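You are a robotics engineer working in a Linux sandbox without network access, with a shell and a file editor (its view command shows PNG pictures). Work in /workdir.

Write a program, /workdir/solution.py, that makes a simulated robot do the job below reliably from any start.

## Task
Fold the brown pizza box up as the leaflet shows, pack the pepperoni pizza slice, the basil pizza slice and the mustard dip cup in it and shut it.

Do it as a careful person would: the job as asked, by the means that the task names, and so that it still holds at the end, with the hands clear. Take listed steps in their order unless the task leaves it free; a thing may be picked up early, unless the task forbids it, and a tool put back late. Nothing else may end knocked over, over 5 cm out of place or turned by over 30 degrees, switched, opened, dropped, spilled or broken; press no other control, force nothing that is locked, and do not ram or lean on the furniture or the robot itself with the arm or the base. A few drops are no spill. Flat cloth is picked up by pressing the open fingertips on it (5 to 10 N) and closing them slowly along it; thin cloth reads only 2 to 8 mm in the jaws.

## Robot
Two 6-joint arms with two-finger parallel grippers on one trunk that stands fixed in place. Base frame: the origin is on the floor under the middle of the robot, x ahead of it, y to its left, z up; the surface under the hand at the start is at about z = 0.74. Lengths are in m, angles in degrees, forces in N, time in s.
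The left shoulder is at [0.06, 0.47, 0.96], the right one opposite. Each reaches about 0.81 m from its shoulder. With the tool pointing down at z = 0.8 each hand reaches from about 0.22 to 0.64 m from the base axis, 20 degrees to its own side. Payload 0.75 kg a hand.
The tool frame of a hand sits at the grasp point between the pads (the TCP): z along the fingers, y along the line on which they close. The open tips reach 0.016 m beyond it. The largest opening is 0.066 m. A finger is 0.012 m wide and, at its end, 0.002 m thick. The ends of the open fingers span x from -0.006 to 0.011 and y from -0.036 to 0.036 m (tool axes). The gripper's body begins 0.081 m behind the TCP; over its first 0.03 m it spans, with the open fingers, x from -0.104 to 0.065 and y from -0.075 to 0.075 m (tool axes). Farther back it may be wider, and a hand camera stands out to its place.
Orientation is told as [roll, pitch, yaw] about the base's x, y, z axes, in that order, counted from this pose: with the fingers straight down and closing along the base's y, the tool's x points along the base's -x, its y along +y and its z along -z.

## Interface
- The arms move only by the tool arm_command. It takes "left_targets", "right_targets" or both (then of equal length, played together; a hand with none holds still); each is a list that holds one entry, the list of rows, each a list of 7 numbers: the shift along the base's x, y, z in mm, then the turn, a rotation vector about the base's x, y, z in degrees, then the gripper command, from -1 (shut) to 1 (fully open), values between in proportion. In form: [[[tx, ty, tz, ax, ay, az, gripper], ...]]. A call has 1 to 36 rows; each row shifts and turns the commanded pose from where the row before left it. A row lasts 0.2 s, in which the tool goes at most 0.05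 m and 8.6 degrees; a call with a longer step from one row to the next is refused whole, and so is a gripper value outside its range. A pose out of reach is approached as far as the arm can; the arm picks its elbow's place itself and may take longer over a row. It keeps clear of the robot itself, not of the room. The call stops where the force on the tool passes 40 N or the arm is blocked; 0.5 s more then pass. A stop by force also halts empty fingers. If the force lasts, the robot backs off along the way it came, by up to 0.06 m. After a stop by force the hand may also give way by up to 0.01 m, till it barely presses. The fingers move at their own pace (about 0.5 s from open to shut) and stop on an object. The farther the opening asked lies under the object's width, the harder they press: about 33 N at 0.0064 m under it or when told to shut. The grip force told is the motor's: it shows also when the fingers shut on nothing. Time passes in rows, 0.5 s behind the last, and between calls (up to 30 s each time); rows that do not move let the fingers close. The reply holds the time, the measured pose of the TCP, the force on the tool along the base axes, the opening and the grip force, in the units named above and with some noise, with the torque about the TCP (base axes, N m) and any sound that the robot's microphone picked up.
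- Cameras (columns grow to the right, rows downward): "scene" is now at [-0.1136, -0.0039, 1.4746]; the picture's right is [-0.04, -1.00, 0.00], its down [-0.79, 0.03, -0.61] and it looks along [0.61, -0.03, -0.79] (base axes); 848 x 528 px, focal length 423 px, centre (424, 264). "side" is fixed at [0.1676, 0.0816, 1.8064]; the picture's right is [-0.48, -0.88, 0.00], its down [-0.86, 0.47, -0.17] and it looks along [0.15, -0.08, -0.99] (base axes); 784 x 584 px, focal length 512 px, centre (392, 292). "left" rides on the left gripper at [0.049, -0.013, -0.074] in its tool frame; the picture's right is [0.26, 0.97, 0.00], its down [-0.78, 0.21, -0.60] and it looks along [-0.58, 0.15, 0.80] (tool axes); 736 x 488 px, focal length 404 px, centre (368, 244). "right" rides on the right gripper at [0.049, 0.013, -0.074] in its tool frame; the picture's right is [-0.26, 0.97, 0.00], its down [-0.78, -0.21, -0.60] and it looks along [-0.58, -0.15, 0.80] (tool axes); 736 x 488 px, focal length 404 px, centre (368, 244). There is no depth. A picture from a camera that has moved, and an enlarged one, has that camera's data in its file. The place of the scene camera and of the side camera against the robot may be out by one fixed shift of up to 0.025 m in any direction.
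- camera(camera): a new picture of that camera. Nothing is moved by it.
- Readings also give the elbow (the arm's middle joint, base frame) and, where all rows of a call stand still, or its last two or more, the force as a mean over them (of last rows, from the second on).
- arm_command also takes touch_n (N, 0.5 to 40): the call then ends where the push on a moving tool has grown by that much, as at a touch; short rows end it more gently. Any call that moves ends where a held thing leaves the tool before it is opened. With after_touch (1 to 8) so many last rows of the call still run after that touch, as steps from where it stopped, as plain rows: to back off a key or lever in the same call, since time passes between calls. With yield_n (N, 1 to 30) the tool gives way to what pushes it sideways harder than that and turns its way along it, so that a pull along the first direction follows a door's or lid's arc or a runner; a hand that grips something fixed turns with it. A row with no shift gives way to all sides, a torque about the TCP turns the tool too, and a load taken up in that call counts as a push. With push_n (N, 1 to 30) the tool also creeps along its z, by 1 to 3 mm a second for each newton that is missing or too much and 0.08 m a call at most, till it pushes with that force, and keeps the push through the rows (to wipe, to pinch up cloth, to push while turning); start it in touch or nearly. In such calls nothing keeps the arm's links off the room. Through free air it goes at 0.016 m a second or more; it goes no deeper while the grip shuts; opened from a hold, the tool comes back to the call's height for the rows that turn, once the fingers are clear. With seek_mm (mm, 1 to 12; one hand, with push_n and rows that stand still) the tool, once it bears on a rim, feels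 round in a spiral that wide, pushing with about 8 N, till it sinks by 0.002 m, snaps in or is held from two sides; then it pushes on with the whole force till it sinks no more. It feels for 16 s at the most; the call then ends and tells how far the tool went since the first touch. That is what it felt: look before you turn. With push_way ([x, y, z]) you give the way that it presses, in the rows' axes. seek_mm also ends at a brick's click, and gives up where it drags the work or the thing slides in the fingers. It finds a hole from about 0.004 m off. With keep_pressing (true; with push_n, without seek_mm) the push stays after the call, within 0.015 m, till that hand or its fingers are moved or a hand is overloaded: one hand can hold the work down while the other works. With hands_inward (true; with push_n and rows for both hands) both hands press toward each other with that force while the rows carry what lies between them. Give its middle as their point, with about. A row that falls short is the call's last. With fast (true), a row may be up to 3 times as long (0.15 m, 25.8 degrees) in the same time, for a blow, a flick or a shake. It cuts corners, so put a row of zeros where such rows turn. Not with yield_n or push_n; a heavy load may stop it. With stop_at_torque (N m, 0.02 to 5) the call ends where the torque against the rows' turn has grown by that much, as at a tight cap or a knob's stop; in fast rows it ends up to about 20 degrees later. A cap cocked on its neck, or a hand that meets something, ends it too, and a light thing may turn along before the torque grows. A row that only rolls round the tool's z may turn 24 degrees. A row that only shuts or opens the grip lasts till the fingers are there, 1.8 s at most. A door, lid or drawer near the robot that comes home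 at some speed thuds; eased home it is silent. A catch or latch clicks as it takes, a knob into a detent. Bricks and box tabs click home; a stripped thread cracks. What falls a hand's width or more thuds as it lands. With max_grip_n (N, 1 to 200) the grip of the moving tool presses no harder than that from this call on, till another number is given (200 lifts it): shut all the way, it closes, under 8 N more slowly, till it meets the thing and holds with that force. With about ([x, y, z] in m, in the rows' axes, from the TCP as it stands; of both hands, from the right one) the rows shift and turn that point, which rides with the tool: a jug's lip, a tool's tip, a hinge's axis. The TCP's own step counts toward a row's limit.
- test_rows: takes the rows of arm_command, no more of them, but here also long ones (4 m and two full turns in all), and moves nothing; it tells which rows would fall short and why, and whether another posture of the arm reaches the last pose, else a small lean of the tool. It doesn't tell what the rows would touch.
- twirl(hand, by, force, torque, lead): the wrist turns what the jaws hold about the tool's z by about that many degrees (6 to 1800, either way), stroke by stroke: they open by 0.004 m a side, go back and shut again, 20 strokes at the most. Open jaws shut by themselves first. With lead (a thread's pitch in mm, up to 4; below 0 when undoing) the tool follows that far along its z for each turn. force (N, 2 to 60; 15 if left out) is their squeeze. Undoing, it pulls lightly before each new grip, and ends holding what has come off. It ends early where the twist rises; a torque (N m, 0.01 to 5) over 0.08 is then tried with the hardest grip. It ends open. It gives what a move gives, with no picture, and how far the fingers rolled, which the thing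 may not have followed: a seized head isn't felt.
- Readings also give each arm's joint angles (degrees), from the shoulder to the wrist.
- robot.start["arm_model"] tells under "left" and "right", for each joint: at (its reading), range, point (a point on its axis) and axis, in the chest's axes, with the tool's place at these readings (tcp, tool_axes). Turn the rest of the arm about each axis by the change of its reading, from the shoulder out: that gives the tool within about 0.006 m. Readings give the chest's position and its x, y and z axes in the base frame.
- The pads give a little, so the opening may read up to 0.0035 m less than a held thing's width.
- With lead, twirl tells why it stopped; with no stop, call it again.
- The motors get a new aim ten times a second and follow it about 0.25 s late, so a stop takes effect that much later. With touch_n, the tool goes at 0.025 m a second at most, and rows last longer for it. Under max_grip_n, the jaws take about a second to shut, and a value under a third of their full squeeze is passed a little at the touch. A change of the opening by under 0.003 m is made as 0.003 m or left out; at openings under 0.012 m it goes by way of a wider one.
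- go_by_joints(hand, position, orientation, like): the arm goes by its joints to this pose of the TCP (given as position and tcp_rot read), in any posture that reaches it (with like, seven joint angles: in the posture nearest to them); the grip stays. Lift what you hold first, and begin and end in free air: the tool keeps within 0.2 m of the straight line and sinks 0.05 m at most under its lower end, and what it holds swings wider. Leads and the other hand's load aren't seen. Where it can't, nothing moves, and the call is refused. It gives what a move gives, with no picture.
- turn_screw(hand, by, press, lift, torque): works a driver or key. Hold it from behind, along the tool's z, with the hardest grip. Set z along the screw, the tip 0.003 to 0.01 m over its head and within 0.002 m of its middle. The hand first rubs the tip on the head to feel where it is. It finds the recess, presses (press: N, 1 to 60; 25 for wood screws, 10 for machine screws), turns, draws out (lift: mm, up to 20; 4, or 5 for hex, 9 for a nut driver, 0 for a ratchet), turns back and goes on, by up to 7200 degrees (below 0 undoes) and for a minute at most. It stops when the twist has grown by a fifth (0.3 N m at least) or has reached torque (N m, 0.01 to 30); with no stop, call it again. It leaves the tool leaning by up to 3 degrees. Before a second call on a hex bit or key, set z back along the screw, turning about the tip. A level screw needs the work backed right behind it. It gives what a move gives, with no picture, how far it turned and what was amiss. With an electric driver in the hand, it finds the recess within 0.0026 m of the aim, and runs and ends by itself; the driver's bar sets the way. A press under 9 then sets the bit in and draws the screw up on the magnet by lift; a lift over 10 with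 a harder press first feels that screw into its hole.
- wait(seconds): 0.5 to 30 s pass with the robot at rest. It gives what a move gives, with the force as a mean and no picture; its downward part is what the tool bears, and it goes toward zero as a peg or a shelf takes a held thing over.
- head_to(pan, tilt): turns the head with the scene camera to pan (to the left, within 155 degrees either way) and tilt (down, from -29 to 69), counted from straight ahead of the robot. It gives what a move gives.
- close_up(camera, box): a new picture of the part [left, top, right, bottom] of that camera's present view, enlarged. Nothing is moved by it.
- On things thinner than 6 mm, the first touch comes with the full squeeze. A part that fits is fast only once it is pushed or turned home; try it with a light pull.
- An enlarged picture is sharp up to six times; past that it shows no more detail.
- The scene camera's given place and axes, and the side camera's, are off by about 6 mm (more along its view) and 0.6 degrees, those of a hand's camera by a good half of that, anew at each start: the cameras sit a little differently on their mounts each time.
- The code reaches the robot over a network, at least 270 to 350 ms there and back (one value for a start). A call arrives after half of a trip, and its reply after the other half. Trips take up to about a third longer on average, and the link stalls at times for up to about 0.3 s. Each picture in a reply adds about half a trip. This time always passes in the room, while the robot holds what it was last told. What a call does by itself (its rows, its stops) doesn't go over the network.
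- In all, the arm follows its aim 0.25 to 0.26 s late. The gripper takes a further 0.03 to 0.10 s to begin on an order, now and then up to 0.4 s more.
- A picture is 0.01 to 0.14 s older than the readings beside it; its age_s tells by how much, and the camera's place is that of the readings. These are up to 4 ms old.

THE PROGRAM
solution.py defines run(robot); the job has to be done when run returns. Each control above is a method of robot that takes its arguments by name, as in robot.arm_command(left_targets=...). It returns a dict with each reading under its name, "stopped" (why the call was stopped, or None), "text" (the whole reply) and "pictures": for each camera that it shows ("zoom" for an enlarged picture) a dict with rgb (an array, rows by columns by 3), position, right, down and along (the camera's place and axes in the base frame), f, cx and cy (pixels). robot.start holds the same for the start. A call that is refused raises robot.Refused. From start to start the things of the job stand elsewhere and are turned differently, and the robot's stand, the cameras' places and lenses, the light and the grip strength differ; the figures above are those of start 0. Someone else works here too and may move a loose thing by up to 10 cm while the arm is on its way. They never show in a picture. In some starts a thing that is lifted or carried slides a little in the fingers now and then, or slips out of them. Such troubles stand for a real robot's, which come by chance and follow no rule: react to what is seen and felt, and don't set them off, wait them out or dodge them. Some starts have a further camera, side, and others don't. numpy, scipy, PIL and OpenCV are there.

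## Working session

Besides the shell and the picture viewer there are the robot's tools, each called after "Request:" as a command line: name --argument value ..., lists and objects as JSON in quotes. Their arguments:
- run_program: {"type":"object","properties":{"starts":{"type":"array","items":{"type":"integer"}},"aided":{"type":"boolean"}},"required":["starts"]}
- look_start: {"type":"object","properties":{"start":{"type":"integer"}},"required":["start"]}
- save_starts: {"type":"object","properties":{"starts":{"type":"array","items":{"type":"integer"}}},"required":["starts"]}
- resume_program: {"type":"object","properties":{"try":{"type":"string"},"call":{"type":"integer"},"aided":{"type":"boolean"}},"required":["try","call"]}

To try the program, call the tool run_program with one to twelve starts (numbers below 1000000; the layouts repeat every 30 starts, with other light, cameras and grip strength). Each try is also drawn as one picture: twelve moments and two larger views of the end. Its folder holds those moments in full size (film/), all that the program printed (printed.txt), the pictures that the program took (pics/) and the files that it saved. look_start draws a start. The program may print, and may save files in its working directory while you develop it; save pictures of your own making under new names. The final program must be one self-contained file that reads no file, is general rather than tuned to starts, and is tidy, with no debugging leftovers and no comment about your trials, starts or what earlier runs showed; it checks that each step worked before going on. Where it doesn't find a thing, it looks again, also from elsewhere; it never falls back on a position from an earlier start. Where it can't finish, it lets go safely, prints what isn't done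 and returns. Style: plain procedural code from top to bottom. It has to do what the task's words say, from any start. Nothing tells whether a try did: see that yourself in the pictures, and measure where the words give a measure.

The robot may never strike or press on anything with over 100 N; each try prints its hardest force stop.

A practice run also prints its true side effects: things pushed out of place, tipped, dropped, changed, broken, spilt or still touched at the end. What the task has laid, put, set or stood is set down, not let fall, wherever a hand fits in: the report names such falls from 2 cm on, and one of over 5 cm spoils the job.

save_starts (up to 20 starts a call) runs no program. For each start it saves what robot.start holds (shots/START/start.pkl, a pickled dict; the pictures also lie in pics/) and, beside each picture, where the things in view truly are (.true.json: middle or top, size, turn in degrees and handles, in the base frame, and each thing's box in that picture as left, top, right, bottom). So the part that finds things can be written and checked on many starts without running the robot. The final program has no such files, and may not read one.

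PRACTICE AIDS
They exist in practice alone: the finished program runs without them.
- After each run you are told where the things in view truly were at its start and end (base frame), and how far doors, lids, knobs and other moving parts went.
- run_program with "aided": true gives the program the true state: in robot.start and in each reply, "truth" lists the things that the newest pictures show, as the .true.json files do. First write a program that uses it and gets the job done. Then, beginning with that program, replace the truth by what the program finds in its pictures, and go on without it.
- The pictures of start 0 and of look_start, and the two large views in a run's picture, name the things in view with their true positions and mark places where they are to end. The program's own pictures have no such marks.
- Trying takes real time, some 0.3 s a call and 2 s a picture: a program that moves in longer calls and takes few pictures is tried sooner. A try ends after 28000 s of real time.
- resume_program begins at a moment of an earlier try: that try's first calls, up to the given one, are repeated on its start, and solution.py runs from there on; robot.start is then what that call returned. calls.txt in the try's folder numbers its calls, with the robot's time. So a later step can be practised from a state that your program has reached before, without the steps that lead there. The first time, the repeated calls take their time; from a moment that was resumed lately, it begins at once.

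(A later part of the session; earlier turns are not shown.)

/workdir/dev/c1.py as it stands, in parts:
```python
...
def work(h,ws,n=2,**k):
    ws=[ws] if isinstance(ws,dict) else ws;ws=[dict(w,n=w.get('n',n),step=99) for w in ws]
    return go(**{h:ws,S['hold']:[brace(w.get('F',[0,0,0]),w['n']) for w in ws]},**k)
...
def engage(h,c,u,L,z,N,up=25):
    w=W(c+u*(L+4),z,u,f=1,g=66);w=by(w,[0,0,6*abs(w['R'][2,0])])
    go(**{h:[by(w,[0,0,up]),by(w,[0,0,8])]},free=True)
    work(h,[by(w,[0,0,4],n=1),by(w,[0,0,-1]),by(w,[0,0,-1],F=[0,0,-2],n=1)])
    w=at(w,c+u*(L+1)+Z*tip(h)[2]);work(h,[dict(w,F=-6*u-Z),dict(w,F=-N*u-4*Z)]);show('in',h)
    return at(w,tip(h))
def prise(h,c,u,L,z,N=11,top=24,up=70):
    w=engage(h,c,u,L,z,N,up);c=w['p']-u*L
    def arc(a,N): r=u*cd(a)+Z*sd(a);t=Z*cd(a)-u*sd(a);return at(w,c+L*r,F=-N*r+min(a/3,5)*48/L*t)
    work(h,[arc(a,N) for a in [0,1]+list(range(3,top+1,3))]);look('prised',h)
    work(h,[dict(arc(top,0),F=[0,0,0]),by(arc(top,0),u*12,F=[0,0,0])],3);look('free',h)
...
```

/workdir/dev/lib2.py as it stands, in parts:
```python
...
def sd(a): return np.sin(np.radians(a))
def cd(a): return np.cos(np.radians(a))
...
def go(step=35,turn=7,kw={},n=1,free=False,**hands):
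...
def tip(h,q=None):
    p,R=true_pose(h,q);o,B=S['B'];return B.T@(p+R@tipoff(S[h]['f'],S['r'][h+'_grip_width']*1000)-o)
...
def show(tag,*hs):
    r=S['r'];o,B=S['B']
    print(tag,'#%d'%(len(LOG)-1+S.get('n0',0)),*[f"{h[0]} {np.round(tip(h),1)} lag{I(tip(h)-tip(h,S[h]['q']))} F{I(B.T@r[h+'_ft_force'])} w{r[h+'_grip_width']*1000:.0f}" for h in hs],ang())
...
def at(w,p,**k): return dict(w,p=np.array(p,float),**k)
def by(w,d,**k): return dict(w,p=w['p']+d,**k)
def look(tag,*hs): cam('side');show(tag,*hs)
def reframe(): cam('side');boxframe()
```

```bash
cd /workdir; ls; ls dev runs; cat dev/lib2.py
```

```text
dev
o
pics
runs
shots
solution.py
start0
dev:
c1.py
cal0.py
dry.py
e1.py
e2.py
e3.py
e4.py
e5.py
e6.py
e7.py
e8.py
kfit.py
kin.py
lay.py
lib0.py
lib1.py
lib2.py
mont.py
rd.py

runs:
002_start0
003_start0
004_start0
005_start0
006_start0
007_start0
008_start0
009_start0
009_start1
010_start0
011_start0
012_start0
013_start0
014_start0
015_start0
016_start0
017_start0
018_start0
019_start0
020_start0
021_start0
import numpy as np, pickle, time
from scipy.spatial.transform import Rotation as Rot
np.set_printoptions(suppress=True,precision=1,linewidth=200)
R0=np.diag([-1.,1,-1]);S={};OUT=open('out.txt','w')
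def print(*a): OUT.write(' '.join(map(str,a))+'\n');OUT.flush()
LOG=[];J=[0,1,3,4,5,6]
CAL={'right':(np.array([.11,-.38,.21,-.05,-.83,-1.28]),np.array([-1.4,-1.2,-2.5])),'left':(np.array([-.66,-.39,-.04,2.76,.4,1.97]),np.array([1.5,2.9,-2.2]))}
FRIC=np.array([.09,.83,.53,.2,.3,.21])*.9;STIFF=np.array([1.1,4.2,3.8,1.,1.4,.2])*1000
X,Y,Z=np.eye(3)
def unit(v): v=np.array(v,float);return v/np.linalg.norm(v)
def rot(a,t):
    t=np.radians(t);K=np.array([[0,-a[2],a[1]],[a[2],0,-a[0]],[-a[1],a[0],0]]);return np.eye(3)+np.sin(t)*K+(1-np.cos(t))*K@K
def rvec(R): return Rot.from_matrix(R).as_rotvec(degrees=True)
def rmat(v): return Rot.from_rotvec(v,degrees=True).as_matrix()
def sd(a): return np.sin(np.radians(a))
def cd(a): return np.cos(np.radians(a))
def fk(h,q):
    at,axes,pts,tcp,T=S['model'][h];R=np.eye(3);t=np.zeros(3);P=[];A=[]
    for a,p,d in zip(axes,pts,q-at):
        P.append(R@p+t);A.append(R@a);r=rot(a,d);t=t+R@(p-r@p);R=R@r
    return R@tcp+t,R@T,np.array(P),np.array(A)
def ik(h,p,R,q):
    q=np.array(q,float)
    for i in range(30):
        a,B,P,A=fk(h,q);e=np.r_[p-a,rvec(R@B.T)*3]
        if np.abs(e).max()<.02: break
        M=np.r_[np.cross(A,a-P).T*np.pi/180,A.T*3];d=np.linalg.solve(M.T@M+.02*np.eye(6),M.T@e);q+=d/max(1,np.abs(d).max()/15)
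    return q,np.abs(e).max()
def sag(h,q):
    p,R,P,A=fk(h,q);t=lambda k,v:np.cross(v/1000,-Z)@A[k];up,fo,ha=P[2]-P[1],P[4]-P[2],p-P[4]
    return np.array([0,4.12*t(1,up)+.39*t(1,fo)+1.31*t(1,ha),1.54*t(1,fo)+.51*t(1,ha),4.3*t(3,ha),.86*t(4,ha),0])
def reading(h):
    r=S['r'];return np.array(r[h+'_position'])*1000,Rot.from_euler('xyz',r[h+'_tcp_rot'],degrees=True).as_matrix()@R0
def joints(h): return ik(h,*reading(h),np.array(S['r'][h+'_joint angles'])[J])[0]
def true_pose(h,q=None):
    p,R=fk(h,(joints(h) if q is None else q)+CAL[h][0])[:2];return p+CAL[h][1],R
def note(r,tag=''):
    if 'left_position' in r: S['r']=r
    for t in r.get('truth',[]): S['T'][t['name'].replace('brown pizza box','').strip()]=t
    S['fresh']=[t['name'].replace('brown pizza box','').strip() for t in r.get('truth',[])]
    LOG.append((tag,{k:v for k,v in r.items() if k!='pictures'},{k:{a:b for a,b in p.items() if a!='rgb'} for k,p in r.get('pictures',{}).items()},{h:dict(S[h]) for h in('left','right') if h in S}))
    return r
MODEL0={'left': {'at': [34.02, 6.17, 0.0, 86.05, 0.12, 88.7, 33.8], 'point': [[0.06, 0.47, -0.0481], [0.06, 0.47, 0.0], [0.06, 0.47, 0.0], [0.1358, 0.4188, 0.2919], [0.3014, 0.307, 0.2841], [0.3842, 0.2511, 0.2803], [0.3827, 0.2518, 0.1756]], 'axis': [[0.0, 0.0, -1.0], [0.5596, 0.8288, 0.0], [0.0, 0.0, 0.0], [0.5596, 0.8288, 0.0], [-0.8282, 0.5591, 0.0386], [0.5595, 0.8288, -0.0021], [0.0144, -0.0072, 0.9999]], 'tcp': [0.3814, 0.2525, 0.0806], 'tool_axes': [[-0.9999, 0.0031, 0.0136], [0.0032, 1.0, 0.0071], [-0.0136, 0.0072, -0.9999]]}, 'right': {'at': [61.77, 24.67, 0.0, 77.47, 0.0, 78.86, 61.45], 'point': [[0.06, -0.47, -0.048], [0.06, -0.47, 0.0], [0.06, -0.47, 0.0], [0.1448, -0.312, 0.2478], [0.2373, -0.1397, 0.2057], [0.2836, -0.0536, 0.1847], [0.2827, -0.0552,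 0.0799]], 'axis': [[0.0, 0.0, 1.0], [-0.8811, 0.473, 0.0], [0.0, 0.0, 0.0], [-0.8811, 0.473, 0.0], [0.4624, 0.8614, -0.2103], [-0.8811, 0.473, 0.0001], [-0.0083, -0.0153, -0.9998]], 'tcp': [0.282, -0.0566, -0.0151], 'tool_axes': [[-1.0, -0.0047, 0.0076], [-0.0049, 0.9999, -0.0153], [-0.0075, -0.0153, -0.9999]]}}
def init(robot):
    S['robot']=robot;S['T']={};S['model']={};note(robot.start)
    for h,m in robot.start.get('arm_model',MODEL0).items():
        o=np.array([0,0,960.]);S['model'][h]=(np.array(m['at'])[J],[unit(m['axis'][j]) for j in J],np.array(m['point'])[J]*1000+o,np.array(m['tcp'])*1000+o,Rot.from_matrix(np.array(m['tool_axes']).T).as_matrix())
        S[h]=dict(g=66 if robot.start[h+'_grip_width']>.06 else robot.start[h+'_grip_width']*1000,slack=np.zeros(6),f=0);sync(h)
def command(h):
    s=S[h];p,R,P,A=fk(h,s['q']);load=np.cross(A,p+R@s['off']-P)@s['F']
    return fk(h,s['q']-sag(h,s['q'])+s['slack']+load/STIFF)[:2]
def sync(h):
    s=S[h];s.update(q=joints(h),F=np.zeros(3),off=np.zeros(3));s['cmd']=command(h)
def boxframe():
    b=S['T'][''];v=unit(np.r_[S['T']['back wall']['axis'][:2],0]) if 'back wall' in S['fresh'] else None
    R=rot(Z,b['yaw']+180)
    if v is not None: v=v*np.sign(v@R[:,0]);R=np.c_[v,np.cross(Z,v),Z]
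    S['B']=(np.r_[np.array(b['centre'][:2])*1000,740],R)
def W(p,z,y,f=0,g=None,**k):
    z=unit(z);y=unit(np.array(y)-z*(z@y));return dict(p=np.array(p,float),R=np.c_[np.cross(y,z),y,z],f=f,g=g,**k)
def lean(x,y): return unit([-np.tan(np.radians(x)),-np.tan(np.radians(y)),-1])
def tipoff(f,g): return np.array([2.5,f*(g/2+1),16])
def solve(h,p,R,q):
    q,e=ik(h,p-CAL[h][1],R,q+CAL[h][0]);return q-CAL[h][0],e
def plan(h,ws,step,turn,n):
    s=S[h];o,B=S['B'];rows=[];bad=None
    for w in ws:
        g=s['g'] if w.get('g') is None else w['g'];p0,A=true_pose(h,s['q']);q0=s['q'];F0=s['F'];F=B@np.array(w.get('F',[0,0,0]));g0=s['g']
        if 'p' in w:
            R=B@w['R'];f=w['f'];p=o+B@w['p']
            q1=solve(h,p-R@tipoff(f,g),R,np.r_[q0[:3],0,70,0])[0];a=(q1[5]+180)%360-180;b=a-180*np.sign(a)
            if not w.get('keep') and abs(b-q0[5])+9*max(0,abs(b)-150)<abs(a-q0[5])+9*max(0,abs(a)-150): R=R*[-1,-1,1];f=-f;a=b
            q1[5]=a;s['f']=f
        else: R=A;f=s['f'];p=p0+A@tipoff(f,g0 if w.get('pin') else g)+B@w.get('d',np.zeros(3));q1=q0
        p0=p0+A@tipoff(f,g0 if 'p' in w or w.get('pin') else g);v=rvec(R@A.T);far=np.abs(q1-q0)[3:].max()>40
        k=max(w.get('n',n),int(np.ceil(max(np.linalg.norm(p-p0)/w.get('step',step),max(np.linalg.norm(v),far*np.abs(q1-q0)[3:].max())/turn))))
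        for i in range(1,k+1):
            t=i/k;gi=g0+(g-g0)*t;off=tipoff(f,gi if 'p' in w or w.get('pin') else g)
            Ri=true_pose(h,q0+(q1-q0)*t)[1] if far and i<k else rmat(v*t)@A
            q,e=solve(h,p0+(p-p0)*t-Ri@off,Ri,s['q'])
            if e>1 or q[1]>68 or abs(q[5])>172 or abs(q[3])>170 or abs(q[4])<12 or q[4]>124 or q[2]<6: bad=(h,round(e),q,w.get('p'))
            s['slack']=np.clip(s['slack']+20*(q-s['q']),-FRIC,FRIC);s.update(q=q,g=gi,off=off,F=F0+(F-F0)*t);c=command(h)
            d=np.r_[c[0]-s['cmd'][0],rvec(c[1]@s['cmd'][1].T)];m=int(max(np.linalg.norm(d[:3])/49,np.linalg.norm(d[3:])/8.5))+1
            rows+=[[*map(float,d/m),float(np.clip(gi/33-1,-1,1))]]*m;s['cmd']=c
            if 'trace' in S: S['trace'][h]+=[(q,gi)]*m
    if bad: print('REACH',*bad)
    return rows
def go(step=35,turn=7,kw={},n=1,free=False,**hands):
    if 'trace' in S: S['trace']={h:[(S[h]['q'],S[h]['g'])] for h in('left','right')}
    rows={h:plan(h,[ws] if isinstance(ws,dict) else ws,step,turn,n) for h,ws in hands.items()}
    N=max(map(len,rows.values()))
    for h in rows: rows[h]+=[[0]*6+[rows[h][-1][6]]]*(N-len(rows[h]))
    for i in range(0,N,36):
        r=note(S['robot'].arm_command(**{h+'_targets':[rows[h][i:i+36]] for h in rows},**kw))
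        if r['stopped'] or 'out of reach' in r['text']:
            print('STOP',r['stopped']);print(r['text'][-200:]);show('stop',*hands);dump();raise SystemError
    for l in r['text'].split('\n'):
        if l and not l.startswith(('clock','left_','right_','left joints','right joints','chest','head pan')): print('   TXT',l[:200])
    if free:
        for h in hands:
            if not S[h]['F'].any(): sync(h)
    return r
def tip(h,q=None):
    p,R=true_pose(h,q);o,B=S['B'];return B.T@(p+R@tipoff(S[h]['f'],S['r'][h+'_grip_width']*1000)-o)
def I(v): return '('+' '.join('%.0f'%x for x in v)+')'
def show(tag,*hs):
    r=S['r'];o,B=S['B']
    print(tag,'#%d'%(len(LOG)-1+S.get('n0',0)),*[f"{h[0]} {np.round(tip(h),1)} lag{I(tip(h)-tip(h,S[h]['q']))} F{I(B.T@r[h+'_ft_force'])} w{r[h+'_grip_width']*1000:.0f}" for h in hs],ang())
def ang():
    b=S['T'][''];o,B=S['B'];A={''.join(w[0] for w in n.split())+('' if n in S['fresh'] else '?'):round(t['now']) for n,t in sorted(S['T'].items()) if 'now' in t}
    old=S.get('A',{});S['A']={k.strip('?'):a for k,a in A.items()}
    return ' '.join(f'{k}={a}' for k,a in A.items() if a!=old.get(k.strip('?'),0))+f" box{I(B.T@(np.array(b['centre'])*1000-o))} {(b['yaw']-np.degrees(np.arctan2(B[1,0],B[0,0])))%360-180:.0f} t{b['tilt']}"
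def cam(c,tag=''): return note(S['robot'].camera(camera=c),tag)
def zoom(c,P,half):
    o,B=S['B'];P=(o+B@P)/1000;half/=1000
    pc=[l[2][c] for l in LOG if c in l[2]][-1];d=np.array(P)-pc['position'];z=d@pc['along']
    u=pc['f']*(d@pc['right'])/z+pc['cx'];v=pc['f']*(d@pc['down'])/z+pc['cy'];a=pc['f']*half/z
    H,W=2*pc['cy'],2*pc['cx'];b=a*H/W
    return note(S['robot'].close_up(camera=c,box=[int(max(0,u-a)),int(max(0,v-b)),int(min(W,u+a)),int(min(H,v+b))]))
def dump(): pickle.dump(LOG,open('log.pkl','wb'))
def turned(w,c,axis,a,d=(0,0,0),**k):
    r=rot(unit(axis),a);return dict(w,p=c+r@(w['p']-np.array(c))+d,R=r@w['R'],**k)
def at(w,p,**k): return dict(w,p=np.array(p,float),**k)
def by(w,d,**k): return dict(w,p=w['p']+d,**k)
def look(tag,*hs): cam('side');show(tag,*hs)
def reframe(): cam('side');boxframe()
```

```bash
cd /workdir; cat dev/c1.py; echo ------; cat dev/e7.py; echo -----; cat dev/e8.py; echo; cat o
```

```text
def hold(h,p,z,N=22,up=70):
    w=W([*p,3],z,np.cross(Z,z),g=66);w=by(w,[0,0,6*abs(w['R'][2,0])])
    go(**{h:[by(w,[0,0,up]),by(w,[0,0,12])]},free=True)
    go(**{h:[by(w,[0,0,4],step=4),by(w,[0,0,-1],step=3),by(w,[0,0,-1],F=[0,0,-N],n=2)]});look('held',h)
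    S['hold']=h;S['N']=N
    return by(w,[0,0,-1],F=[0,0,-N])
def brace(F,n): return dict(F=[-.5*F[0],-.5*F[1],-S['N']],n=n)
def work(h,ws,n=2,**k):
    ws=[ws] if isinstance(ws,dict) else ws;ws=[dict(w,n=w.get('n',n),step=99) for w in ws]
    return go(**{h:ws,S['hold']:[brace(w.get('F',[0,0,0]),w['n']) for w in ws]},**k)
def reach(h,w,tol=1.,tag=''):
    e=np.zeros(3)
    for i in range(4):
        work(h,by(w,e));d=w['p']-tip(h);look(f'{tag} reach',h)
        if np.linalg.norm(d[:2]@unit(w['F'][:2]))<tol: break
        e+=.8*d
def let(h,up=15): go(**{h:[dict(d=[0,0,1],n=2),dict(d=[0,0,up])]},free=True)
def engage(h,c,u,L,z,N,up=25):
    w=W(c+u*(L+4),z,u,f=1,g=66);w=by(w,[0,0,6*abs(w['R'][2,0])])
    go(**{h:[by(w,[0,0,up]),by(w,[0,0,8])]},free=True)
    work(h,[by(w,[0,0,4],n=1),by(w,[0,0,-1]),by(w,[0,0,-1],F=[0,0,-2],n=1)])
    w=at(w,c+u*(L+1)+Z*tip(h)[2]);work(h,[dict(w,F=-6*u-Z),dict(w,F=-N*u-4*Z)]);show('in',h)
    return at(w,tip(h))
def prise(h,c,u,L,z,N=11,top=24,up=70):
    w=engage(h,c,u,L,z,N,up);c=w['p']-u*L
    def arc(a,N): r=u*cd(a)+Z*sd(a);t=Z*cd(a)-u*sd(a);return at(w,c+L*r,F=-N*r+min(a/3,5)*48/L*t)
    work(h,[arc(a,N) for a in [0,1]+list(range(3,top+1,3))]);look('prised',h)
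    work(h,[dict(arc(top,0),F=[0,0,0]),by(arc(top,0),u*12,F=[0,0,0])],3);look('free',h)
def side(h,sx,y,z,tops):
    u=sx*X;c=np.array([sx*94,y,0.]);prise(h,c,u,48,z)
    w=engage(h,c,u,48,z,7);c=c+Z*1.5;zz=w['R'][:,2]
    def arc(a,k=1):
        r=u*cd(a)+Z*sd(a);t=Z*cd(a)-u*sd(a);m=np.interp(a,[70,85],[0,1]);o=np.interp(a,[50,80,130],[4,10,12]);f=min(15,90-a)
        return at(w,c+(48-o*m)*r-1.5*t+o*(1-m)*zz,F=k*np.interp(a,[5,15,60,130],[7,7,5.5,5.5])*(Z*sd(f)-u*cd(f)))
    work(h,[arc(a) for a in range(6,46,4)],1);look('45',h)
    work(h,[arc(a) for a in range(50,76,5)],1);look('75',h)
    work(h,[arc(b) for b in np.linspace(80,135,8)]+[dict(arc(tops),F=arc(tops)['F']*3,n=3)],1);look(tops,h)
    work(h,[arc(135)]+[arc(b,k) for b,k in zip(np.linspace(130,65,6),np.linspace(1,0,6))],1);look('rest',h)
    go(**{h:dict(d=[0,0,80])})
def fake(x,y,yaw):
    if 'dry' in S: S['T']['']=dict(S['T'][''],centre=[x/1000,y/1000,.741],yaw=yaw+180);S['T']['back wall']['axis']=rot(Z,yaw)[:,0]
def slide(x,y):
    h=S['hold'];o,B=S['B'];d=B.T@([x,y,740]-o)
    go(**{h:[dict(F=[0,0,-7],n=2),dict(d=d,F=3.5*unit(d)-7*Z,step=10),dict(F=[0,0,-7],n=2),dict(F=[0,0,-S['N']],n=2)]})
    fake(x,y,np.degrees(np.arctan2(B[1,0],B[0,0])));reframe();print('at',S['B'][0]);show('slid',h)
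def ear(h,sx,sy,z,gap=12):
    H=np.array([sx*97,sy*95.5,0]);w=W(H,z,sx*X,f=-1)
    def arc(a,F=0):
        e=sy*Y*cd(a)-sx*X*sd(a);n=sx*X*cd(a)+sy*Y*sd(a);p=H+32*e+(1.5+5*abs(cd(a))+13.5*abs(sd(a)))*n+sx*5*X+20*w['R'][:,2]+46*Z
        return at(w,p,g=max(0,(H-p)[0]*sx+np.interp(a,[120,160],[10,3])),F=-F*n)
    go(**{h:[by(arc(-60),[0,0,70]),arc(-60)]},free=True)
    work(h,[arc(a,1.2*(a>-40)) for a in range(-50,91,10)],1);look('90',h)
    work(h,[arc(a,1.2) for a in range(100,131,10)]+[arc(a,.6) for a in (140,150,160)],1);look('160',h)
    e=arc(165);work(h,at(e,[H[0]-sx*(gap-1),*e['p'][1:]],g=gap),3);look('pinch',h)
    work(h,[arc(a) for a in (150,130,110,90,70)],2);look('rest',h)
    go(**{h:dict(d=[0,0,70])})
def drag(x,y,yaw,N=9):
    P={'left':(np.array([0,40.]),lean(0,12)),'right':(np.array([0,-220.]),lean(0,-12))};w={}
    for h,(p,z) in P.items(): w[h]=W([*p,4.2],z,X,g=66)
    go(**{h:[by(w[h],[0,0,70]),by(w[h],[0,0,12])] for h in w},free=True)
    go(**{h:[by(w[h],[0,0,4],step=4),by(w[h],[0,0,-1],step=3),by(w[h],[0,0,-1],F=[0,0,-N],n=2)] for h in w});look('held',*w)
    o,B=S['B'];R=B.T@rot(Z,yaw);t={h:dict(w[h],p=B.T@([x,y,740]-o)+R@tip(h)-Z,R=R@w[h]['R']) for h in w};e={h:np.zeros(3) for h in w}
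    for i in range(1):
        d={h:(t[h]['p']-tip(h))*[1,1,0] for h in w};m=max(np.linalg.norm(v) for v in d.values())
        if m<3: break
        for h in w: e[h]+=d[h]*(i>0)
        go(**{h:by(t[h],e[h],F=-N*Z+.5*N*d[h]/max(5,np.linalg.norm(d[h])),n=int(m/8)+2) for h in w});look('dragged',*w)
    for h in w: t[h]=at(t[h],tip(h))
    go(**{h:[dict(t[h],F=-N*Z,n=2),dict(t[h],n=2),by(t[h],[0,0,80])] for h in w},free=True)
    if 'dry' in S: S['T']['']=dict(S['T'][''],centre=[x/1000,y/1000,.741],yaw=yaw+180);S['T']['back wall']['axis']=rot(Z,yaw)[:,0]
    reframe();print('at',S['B'][0],S['T']['']['yaw'])
------
def run(robot):
    init(robot);reframe()
    go(right=W([-40,-150,150],lean(0,-20),X),left=W([0,200,150],lean(0,20),X),free=True)
    w=hold('right',[10,-30],lean(0,-29),22);reframe()
    side('left',-1,55,lean(-12,8),150)
    go(left=dict(d=[60,70,20]));slide(345,70)
    side('left',1,60,lean(12,12),150)
    slide(385,70);print('=== sides',len(LOG)-1)
    ear('left',1,1,lean(0,12),14)
    ear('left',-1,1,lean(0,8),10)
    let('right',90);go(right=dict(d=[0,-130,20]))
    hold('left',[0,30],lean(0,25),15,90);reframe()
    ear('right',1,-1,lean(0,-12),12)
    ear('right',-1,-1,lean(0,-8),12)
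    let('left',90);go(left=dict(d=[0,130,40]),right=dict(d=[0,-130,40]));look('end');zoom('scene',[0,0,0],200);print('=== ears',len(LOG)-1)
    dump()
-----
def trial(h,sx,y,z,N,mode):
    boxframe()
    u=sx*X;L=48;c=np.array([sx*94,y,0.]);w=W(c+u*(L+4),z,u,f=1,g=66);w=by(w,[0,0,6*abs(w['R'][2,0])])
    go(**{h:[by(w,[0,0,15]),by(w,[0,0,8])]},free=True)
    work(h,[by(w,[0,0,4],n=1),by(w,[0,0,-1]),by(w,[0,0,-1],F=[0,0,-2],n=1)])
    w=at(w,c+u*(L+1)+Z*tip(h)[2])
    if mode=='A': work(h,[dict(w,F=-6*u-Z),dict(w,F=-N*u-4*Z)])
    if mode=='B': work(h,[dict(w,F=-6*u-Z),dict(w,F=-N*u),dict(w,F=-N*u+Z)])
    a=tip(h);Fa=S['r'][h+'_ft_force'];c=tip(h)-u*L
    def arc(a,N): r=u*cd(a)+Z*sd(a);t=Z*cd(a)-u*sd(a);return at(w,c+L*r,F=-N*r+min(a/3,5)*48/L*t)
    work(h,[arc(a,N) for a in (0,1,3,6)]);b=tip(h);Fb=S['r'][h+'_ft_force'];ab=S['T']['right side']['now']
    work(h,[arc(a,N) for a in (9,12)]);c2=tip(h)
    print(mode,I(z*100),N,'in',a,I(Fa),'6:',b,I(Fb),ab,'12:',c2,I(S['r'][h+'_ft_force']),S['T']['right side']['now'],ang()[-20:])
    work(h,[dict(arc(12,0),F=[0,0,0])])
def run(robot):
    init(robot);reframe()
    go(right=W([-40,-150,150],lean(0,-20),X),left=W([0,200,150],lean(0,20),X),free=True)
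    w=hold('right',[0,-25],lean(0,-27),24)
    go(left=W([-146,50,70],lean(-12,8),X,f=-1));reframe()
    for i in range(5):
        for z,N,m in ((lean(-12,8),11,'A'),(lean(-12,8),11,'B'),(lean(-12,0),11,'A'),(lean(-6,3),11,'A')):
            trial('left',-1,50,z,N,m)
    dump()

#!/bin/bash
d=$(ls -d /workdir/runs/*/ | tail -1); cat $d/out.txt; tail -5 $d/printed.txt
```

View /workdir/start0/pics/000_scene.png

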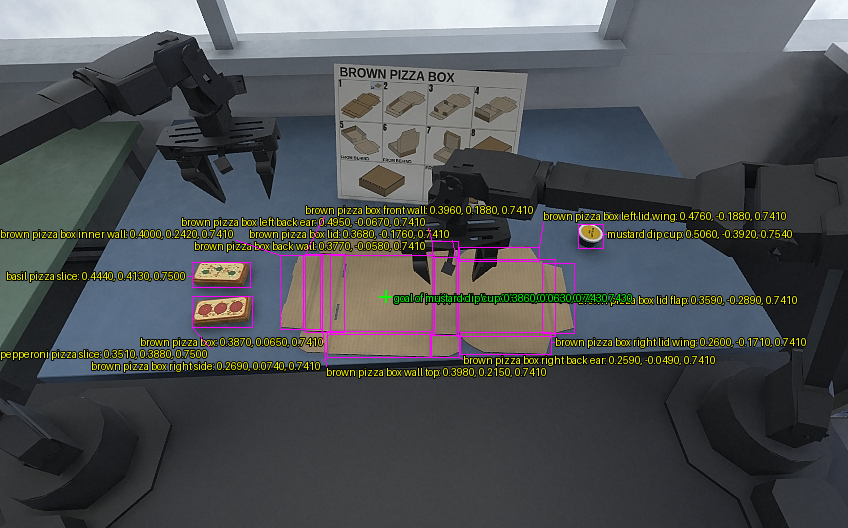

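```bash
cd /workdir; cat dev/dry.py; cat dev/rd.py; cat dev/mont.py; ls runs/019_start0 runs/019_start0/pics | head -50; cat runs/019_start0/out.txt | head -60
```

```text
import sys,pickle,json,glob,os,numpy as np
from scipy.spatial import cKDTree
sys.path.insert(0,'/workdir');n=int(sys.argv[1]) if len(sys.argv)>1 else 0
st=pickle.load(open(f'/workdir/shots/{n}/start.pkl','rb'));T={}
for f in glob.glob(f'/workdir/shots/{n}/pics/*.true.json'):
    for t in json.load(open(f))['things']: T[t['name']]=t
st['truth']=list(T.values());os.chdir('/tmp')
import solution as s
def grid(x,y,z,d=8): return np.array(np.meshgrid(*[np.linspace(a,b,int((b-a)/d)+2) for a,b in(x,y,z)])).reshape(3,-1).T
def hand(g):
    P=[grid((-22,22),(-79,79),(-101,-75)),grid((45,65),(-20,20),(-85,-65)),grid((-110,0),(-25,25),(-140,-88)),grid((-28,28),(-30,30),(-215,-100))]
    for b in range(0,90,6):
        c=min(b,66);q=grid((-3.5-.42*c,8.5+.325*c),(g/2+.08*b,g/2+2+.445*min(b,55)),(16-b,16-b));P+=[q,q*[1,-1,1]]
    return np.vstack(P)
def cloud(h,q,g):
    p,R=s.true_pose(h,q);P=s.fk(h,q)[2];t=np.linspace(0,1,25)[:,None]
    fo=np.vstack([P[2]+t*(P[4]-P[2])+d for d in np.r_[np.eye(3),-np.eye(3)]*22]);return np.vstack([p+hand(g)@R.T,fo])
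class Fake:
    start=st
    def __init__(me): me.r={k:v for k,v in st.items() if k!='pictures'};me.r['text']='';me.Q={'left':[],'right':[]};me.n=0;me.rows=0
    def arm_command(me,**k):
        r=me.r=dict(me.r);me.n+=1;tr=s.S['trace'];best=(1e9,0);low=1e9
        for i in range(max(map(len,tr.values()))):
            a,b=[cloud(h,*tr[h][min(i,len(tr[h])-1)]) for h in tr];best=min(best,(cKDTree(a).query(b,distance_upper_bound=60)[0].min(),i));low=min(low,*[np.where((c[:,0]<178)&(c[:,2]<835),0,c[:,2]).min() for c in(a,b)])
        if best[0]<25 or low<733: s.print('HIT call',me.n,'gap %.0f row %d'%best,'low %.0f'%low,*[s.I(s.tip(h,s.S[h]['q'])) for h in tr])
        for h in('left','right'):
            if h+'_targets' in k:
                me.rows+=len(k[h+'_targets'][0])
                for w in k[h+'_targets'][0]: assert np.linalg.norm(w[:3])<50 and np.linalg.norm(w[3:6])<8.6,w
                q=s.S[h]['q'];p,R=s.fk(h,q)[:2];me.Q[h]+=[a for a,g in tr[h]]
                r[h+'_position']=p/1000;r[h+'_tcp_rot']=s.Rot.from_matrix(R@s.R0).as_euler('xyz',degrees=True);r[h+'_joint angles']=np.insert(q,2,0);r[h+'_grip_width']=s.S[h]['g']/1000
        return r
    def camera(me,**k): me.n+=1;return {'truth':st['truth']}
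    close_up=camera
    def wait(me,**k): me.n+=1;return me.r
f=Fake();s.S['trace']={};s.S['dry']=1;s.run(f)
for l in open('/tmp/out.txt'):
    if 'REACH' in l or 'HIT' in l: print(l,end='')
for h in f.Q:
    if f.Q[h]: print(h,np.min(f.Q[h],0),np.max(f.Q[h],0))
print(f.n,'calls',f.rows,'rows')
import sys,pickle,os,numpy as np
os.chdir('/tmp');sys.path.insert(0,'/workdir/dev')
import lib2 as s
L=pickle.load(open(f'/workdir/runs/{sys.argv[1]}/log.pkl','rb'))
class R: start=dict(L[0][1])
s.init(R);a,b=int(sys.argv[2]),int(sys.argv[3])
for i,(tag,r,p,st) in enumerate(L):
    s.note(r)
    if i==1: s.boxframe()
    if a<=i<=b:
        if 'left_position' not in r: print(i,s.ang());continue
        o,B=s.S['B'];t=''
        for h in('left','right'):
            s.S[h]['f']=st[h]['f'];p,R=s.true_pose(h);t+=f" {h[0]} {np.round(s.tip(h),1)} yaw {np.degrees(np.arctan2(*(B.T@R[:,1])[1::-1])):.1f} Fc{s.I(B.T@st[h]['F'])} F{s.I(B.T@r[h+'_ft_force'])} Tz {r[h+'_torque'][2]}"
        print(i,t)
import sys,cv2,numpy as np
# mont.py cols width gain files...
c=int(sys.argv[1]);w=int(sys.argv[2]);g=float(sys.argv[3]);fs=sys.argv[4:]
ims=[]
for f in fs:
    im=cv2.imread(f);h=int(w*.66);s=min(w/im.shape[1],h/im.shape[0]);im=cv2.resize(im,None,fx=s,fy=s,interpolation=cv2.INTER_AREA)
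    im=(255*(im/255.)**(1/g)).astype('u1');o=np.zeros((h,w,3),'u1');o[:im.shape[0],:im.shape[1]]=im[:h,:w]
    cv2.putText(o,f.split('/')[-1][:-4],(4,14),0,.5,(0,255,255),1);ims.append(o)
while len(ims)%c: ims.append(0*ims[0])
cv2.imwrite('/tmp/m.png',np.vstack([np.hstack(ims[i:i+c]) for i in range(0,len(ims),c)]))
runs/019_start0:
calls.txt
film
film.png
log.pkl
out.txt
pics
printed.txt
solution.py

runs/019_start0/pics:
000_left.json
000_left.png
000_right.json
000_right.png
000_scene.json
000_scene.png
000_side.json
000_side.png
001_side.json
001_side.png
006_side.json
006_side.png
007_side.json
007_side.png
014_side.json
014_side.png
016_side.json
016_side.png
022_side.json
022_side.png
025_side.json
025_side.png
027_side.json
027_side.png
030_side.json
030_side.png
032_side.json
032_side.png
035_side.json
035_side.png
037_side.json
037_side.png
040_side.json
040_side.png
042_side.json
042_side.png
045_side.json
045_side.png
047_side.json
held #5 r [ 16.9 -27.1   4.3] lag(2 3 -1) F(0 1 21) w66  box(0 0 1) 1 t0
in #9 l [-141.9   52.4    0.4] lag(1 -3 0) F(-13 2 3) w66  box(0 0 1) -0 t0
prised #11 l [-137.    53.3   16.7] lag(1 1 -3) F(-14 2 -4) w66 rs=20 box(2 -1 1) -0 t0
free #13 l [-148.4   51.8   19.9] lag(1 -1 -0) F(2 -3 -2) w66 rs=5 box(2 -1 1) -0 t0
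in #16 l [-139.2   54.9    0.3] lag(4 -0 0) F(-10 3 6) w66 rs=4 box(2 -1 1) -0 t0
45 #18 l [-128.6   54.6   28.4] lag(1 0 -0) F(-6 1 -4) w66 rs=41 box(2 -1 1) -0 t0
75 #20 l [-101.8   52.5   41.7] lag(4 -2 3) F(-7 3 2) w66 rs=79 box(2 -1 1) -0 t0
135 #22 l [-63.7  51.8  31. ] lag(6 -3 3) F(-4 1 7) w66 rbe=-1 rfe=-1 rs=135 box(2 -1 1) -0 t0
rest #24 l [-113.    55.    38.1] lag(1 1 1) F(2 -3 -2) w66 rs=71 box(2 -1 1) -0 t0
150 #26 l [-58.8  54.7  26.7] lag(5 -0 6) F(-7 6 18) w66 rbe=-22 rfe=-22 rs=145 box(2 -1 1) -0 t0
rest #28 l [-112.5   54.7   38. ] lag(2 1 0) F(2 -2 -2) w66 rbe=-10 rfe=-10 rs=79 box(2 -1 1) -0 t0
160 #30 l [-57.2  56.   23.2] lag(4 1 8) F(-11 10 26) w66 rbe=-44 rfe=-44 rs=152 box(2 -1 1) -0 t0
rest #32 l [-112.4   53.3   38.2] lag(2 -1 1) F(3 -3 -2) w66 rbe=-31 rfe=-31 rs=86 box(2 -1 1) -0 t0
170 #34 l [-53.5  55.3  15.8] lag(5 0 7) F(-7 7 22) w66 rbe=-78 rfe=-78 rs=161 box(2 -1 1) -0 t0
rest #36 l [-112.7   53.9   36.7] lag(2 -0 -1) F(3 -3 -1) w66 rbe=-39 rfe=-39 rs=91 box(2 -1 1) -0 t0
178 #38 l [-53.   56.9  15.3] lag(5 2 11) F(-12 14 32) w66 rbe=-79 rfe=-79 rs=162 box(2 -1 1) -0 t0
rest #40 l [-113.1   54.5   36.9] lag(1 1 -1) F(2 -3 -2) w66 rbe=-42 rfe=-42 rs=94 box(2 -1 1) -0 t0
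```

```bash
cd /workdir; python - <<'E'
s=open('dev/c1.py').read()
a=s.index('def prise');b=s.index('def fake')
new='''def prise(h,c,u,L,z,N=11,top=24,up=70):
    c0=c
    for k in range(5):
        w=engage(h,c0,u,L,z,N,up if k==0 else 25);c=w['p']-u*L
        def arc(a,N): r=u*cd(a)+Z*sd(a);t=Z*cd(a)-u*sd(a);return at(w,c+L*r,F=-N*r+min(a/3,5)*48/L*t)
        ok=True
        for A in ((0,1,3,6),(9,12),(15,18),(21,24)):
            work(h,[arc(a,N) for a in A]);ok=(tip(h)-arc(A[-1],N)['p'])@u>-6 or 'dry' in S
            if not ok: break
        look('prised' if ok else 'SLIP %d'%A[-1],h)
        if ok: break
        work(h,[by(arc(top,0),Z*10,F=[0,0,0])],4);reframe()
    work(h,[dict(arc(top,0),F=[0,0,0]),by(arc(top,0),u*12,F=[0,0,0])],3);reframe();show('free',h)
def side(h,sx,y,z,tops):
    u=sx*X;c=np.array([sx*94,y,0.]);prise(h,c,u,48,z)
    w=engage(h,c,u,48,z,7);c=c+Z*1.5;zz=w['R'][:,2]
    def arc(a,k=1):
        r=u*cd(a)+Z*sd(a);t=Z*cd(a)-u*sd(a);m=np.interp(a,[70,85],[0,1]);o=np.interp(a,[50,80,130],[4,10,12]);f=min(15,90-a)
        return at(w,c+(48-o*m)*r-1.5*t+o*(1-m)*zz,F=k*np.interp(a,[5,15,60,130],[7,7,5.5,5.5])*(Z*sd(f)-u*cd(f)))
    work(h,[arc(a) for a in range(6,46,4)],1);show('45',h)
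    work(h,[arc(a) for a in range(50,76,5)],1);show('75',h)
    work(h,[arc(b) for b in np.linspace(80,135,8)]+[dict(arc(tops),F=arc(tops)['F']*3,n=3)],1);look(tops,h)
    work(h,[arc(135)]+[arc(b,k) for b,k in zip(np.linspace(130,65,6),np.linspace(1,0,6))],1);look('rest',h)
    go(**{h:dict(d=[0,0,80])})
'''
open('dev/c1.py','w').write(s[:a]+new+s[b:])
E
sed -i "s/    go(left=dict(d=\[60,70,20\]));slide(345,70)/    go(left=dict(d=[60,70,20]));slide(345,70);let('right',20);reframe();hold('right',[10,-30],lean(0,-29),22,20);reframe()/" dev/e7.py
cat dev/lib2.py dev/c1.py dev/e7.py > solution.py; python dev/dry.py
```

```text
left [ 21.5   6.2  40.7 -17.1  21.6  33.8] [ 61.5  63.5 126.   34.8  88.7 157.2]
right [39.   5.5 23.2 -0.  30.3 61.5] [ 66.7  67.1 117.3  32.8  84.7 160.9]
107 calls 768 rows
```

Request:
run_program --starts '[0]' --aided true

```text
start 0: the program crashed; ended at 70 s after 46 calls; force stops 1, the hardest at 40 N; side effects: none; picture: runs/022_start0/film.png
truly, at the start (base frame, m): brown pizza box middle [0.387, 0.065, 0.741], turned 176.0 degrees; pepperoni pizza slice middle [0.351, 0.388, 0.75], turned -86.0 degrees; brown pizza box inside top [0.386, 0.063, 0.743], turned 176.0 degrees; basil pizza slice middle [0.444, 0.413, 0.75], turned 85.0 degrees; mustard dip cup middle [0.506, -0.392, 0.754], turned 157.0 degrees; brown pizza box right back ear middle [0.259, -0.049, 0.741], turned to 0.0 degrees (shut 90.0, open 0.0); brown pizza box back wall middle [0.377, -0.058, 0.741], turned to -0.0 degrees (shut 90.0, open 0.0); brown pizza box right lid wing middle [0.26, -0.171, 0.741], turned to 0.0 degrees (shut 90.0, open 0.0); brown pizza box right side middle [0.269, 0.074, 0.741], turned to 0.0 degrees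 (shut 90.0, open 0.0); brown pizza box lid middle [0.368, -0.176, 0.741], turned to 0.0 degrees (shut 90.0, open 0.0); brown pizza box left back ear middle [0.495, -0.067, 0.741], turned to 0.0 degrees (shut 90.0, open 0.0); brown pizza box inner wall middle [0.4, 0.242, 0.741], turned to 0.0 degrees (shut 90.0, open 0.0); brown pizza box wall top middle [0.398, 0.215, 0.741], turned to -0.0 degrees (shut 90.0, open 0.0); brown pizza box front wall middle [0.396, 0.188, 0.741], turned to -0.0 degrees (shut 90.0, open 0.0); brown pizza box left lid wing middle [0.476, -0.188, 0.741], turned to 0.0 degrees (shut 90.0, open 0.0); brown pizza box lid flap middle [0.359, -0.289, 0.741], turned to 0.0 degrees (shut 90.0, open 0.0)
truly, at the end (base frame, m): brown pizza box middle [0.343, 0.069, 0.741], turned 178.0 degrees; pepperoni pizza slice middle [0.351, 0.388, 0.75], turned -86.0 degrees; brown pizza box inside top [0.343, 0.068, 0.743], turned 178.0 degrees; basil pizza slice middle [0.444, 0.413, 0.75], turned 85.0 degrees; mustard dip cup middle [0.506, -0.392, 0.754], turned 157.0 degrees; brown pizza box left front ear middle [0.466, 0.19, 0.742], turned to 0.0 degrees (shut 90.0, open 0.0); brown pizza box left side middle [0.461, 0.065, 0.742], turned to 1.1 degrees (shut 90.0, open 0.0); brown pizza box back wall middle [0.338, -0.054, 0.742], turned to 0.0 degrees (shut 90.0, open 0.0); brown pizza box front wall middle [0.348, 0.193, 0.742], turned to 0.0 degrees (shut 90.0, open 0.0); brown pizza box right side middle [0.225, 0.074, 0.743], turned to 3.1 degrees (shut 90.0, open 0.0); brown pizza box left back ear middle [0.456, -0.058, 0.742], turned to 0.1 degrees (shut 90.0, open 0.0); brown pizza box wall top middle [0.349, 0.22, 0.742], turned to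 0.0 degrees (shut 90.0, open 0.0); brown pizza box right back ear middle [0.22, -0.048, 0.743], turned to 0.0 degrees (shut 90.0, open 0.0); brown pizza box inner wall middle [0.35, 0.247, 0.742], turned to 0.0 degrees (shut 90.0, open 0.0); brown pizza box lid middle [0.333, -0.172, 0.742], turned to -0.0 degrees (shut 90.0, open 0.0); brown pizza box right front ear middle [0.23, 0.199, 0.743], turned to 0.0 degrees (shut 90.0, open 0.0)
truly, parts that move: brown pizza box right back ear turns from 90 (shut) to 0 (open) degrees: 0 at the start, 0 to 0 on the way, 0 at the end; brown pizza box back wall turns from 90 (shut) to 0 (open) degrees: -0 at the start, -0 to -0 on the way, 0 at the end; brown pizza box right lid wing turns from 90 (shut) to 0 (open) degrees: 0 at the start, 0 to 0 on the way, 0 at the end; brown pizza box right side turns from 90 (shut) to 0 (open) degrees: 0 at the start, 0 to 19 on the way, 3.1 at the end; brown pizza box lid turns from 90 (shut) to 0 (open) degrees: 0 at the start, 0 to 0 on the way, -0 at the end; brown pizza box left back ear turns from 90 (shut) to 0 (open) degrees: 0 at the start, 0 to 0.1 on the way, 0.1 at the end; brown pizza box inner wall turns from 90 (shut) to 0 (open) degrees: 0 at the start, 0 to 0 on the way, 0 at the end; brown pizza box wall top turns from 90 (shut) to 0 (open) degrees: -0 at the start, -0 to -0 on the way, 0 at the end
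Traceback (most recent call last):
  File "solution.py", line 212, in run
    side('left',1,60,lean(12,12),150)
    ~~~~^^^^^^^^^^^^^^^^^^^^^^^^^^^^^
  File "solution.py", line 164, in side
    u=sx*X;c=np.array([sx*94,y,0.]);prise(h,c,u,48,z)
                                    ~~~~~^^^^^^^^^^^^
  File "solution.py", line 157, in prise
    work(h,[arc(a,N) for a in A]);ok=(tip(h)-arc(A[-1],N)['p'])@u>-6 or 'dry' in S
    ~~~~^^^^^^^^^^^^^^^^^^^^^^^^^
  File "solution.py", line 136, in work
    return go(**{h:ws,S['hold']:[brace(w.get('F',[0,0,0]),w['n']) for w in ws]},**k)
  File "solution.py", line 96, in go
    print('STOP',r['stopped']);print(r['text'][-200:]);show('stop',*hands);dump();raise SystemError
                                                                                  ^^^^^^^^^^^^^^^^^
SystemError
```

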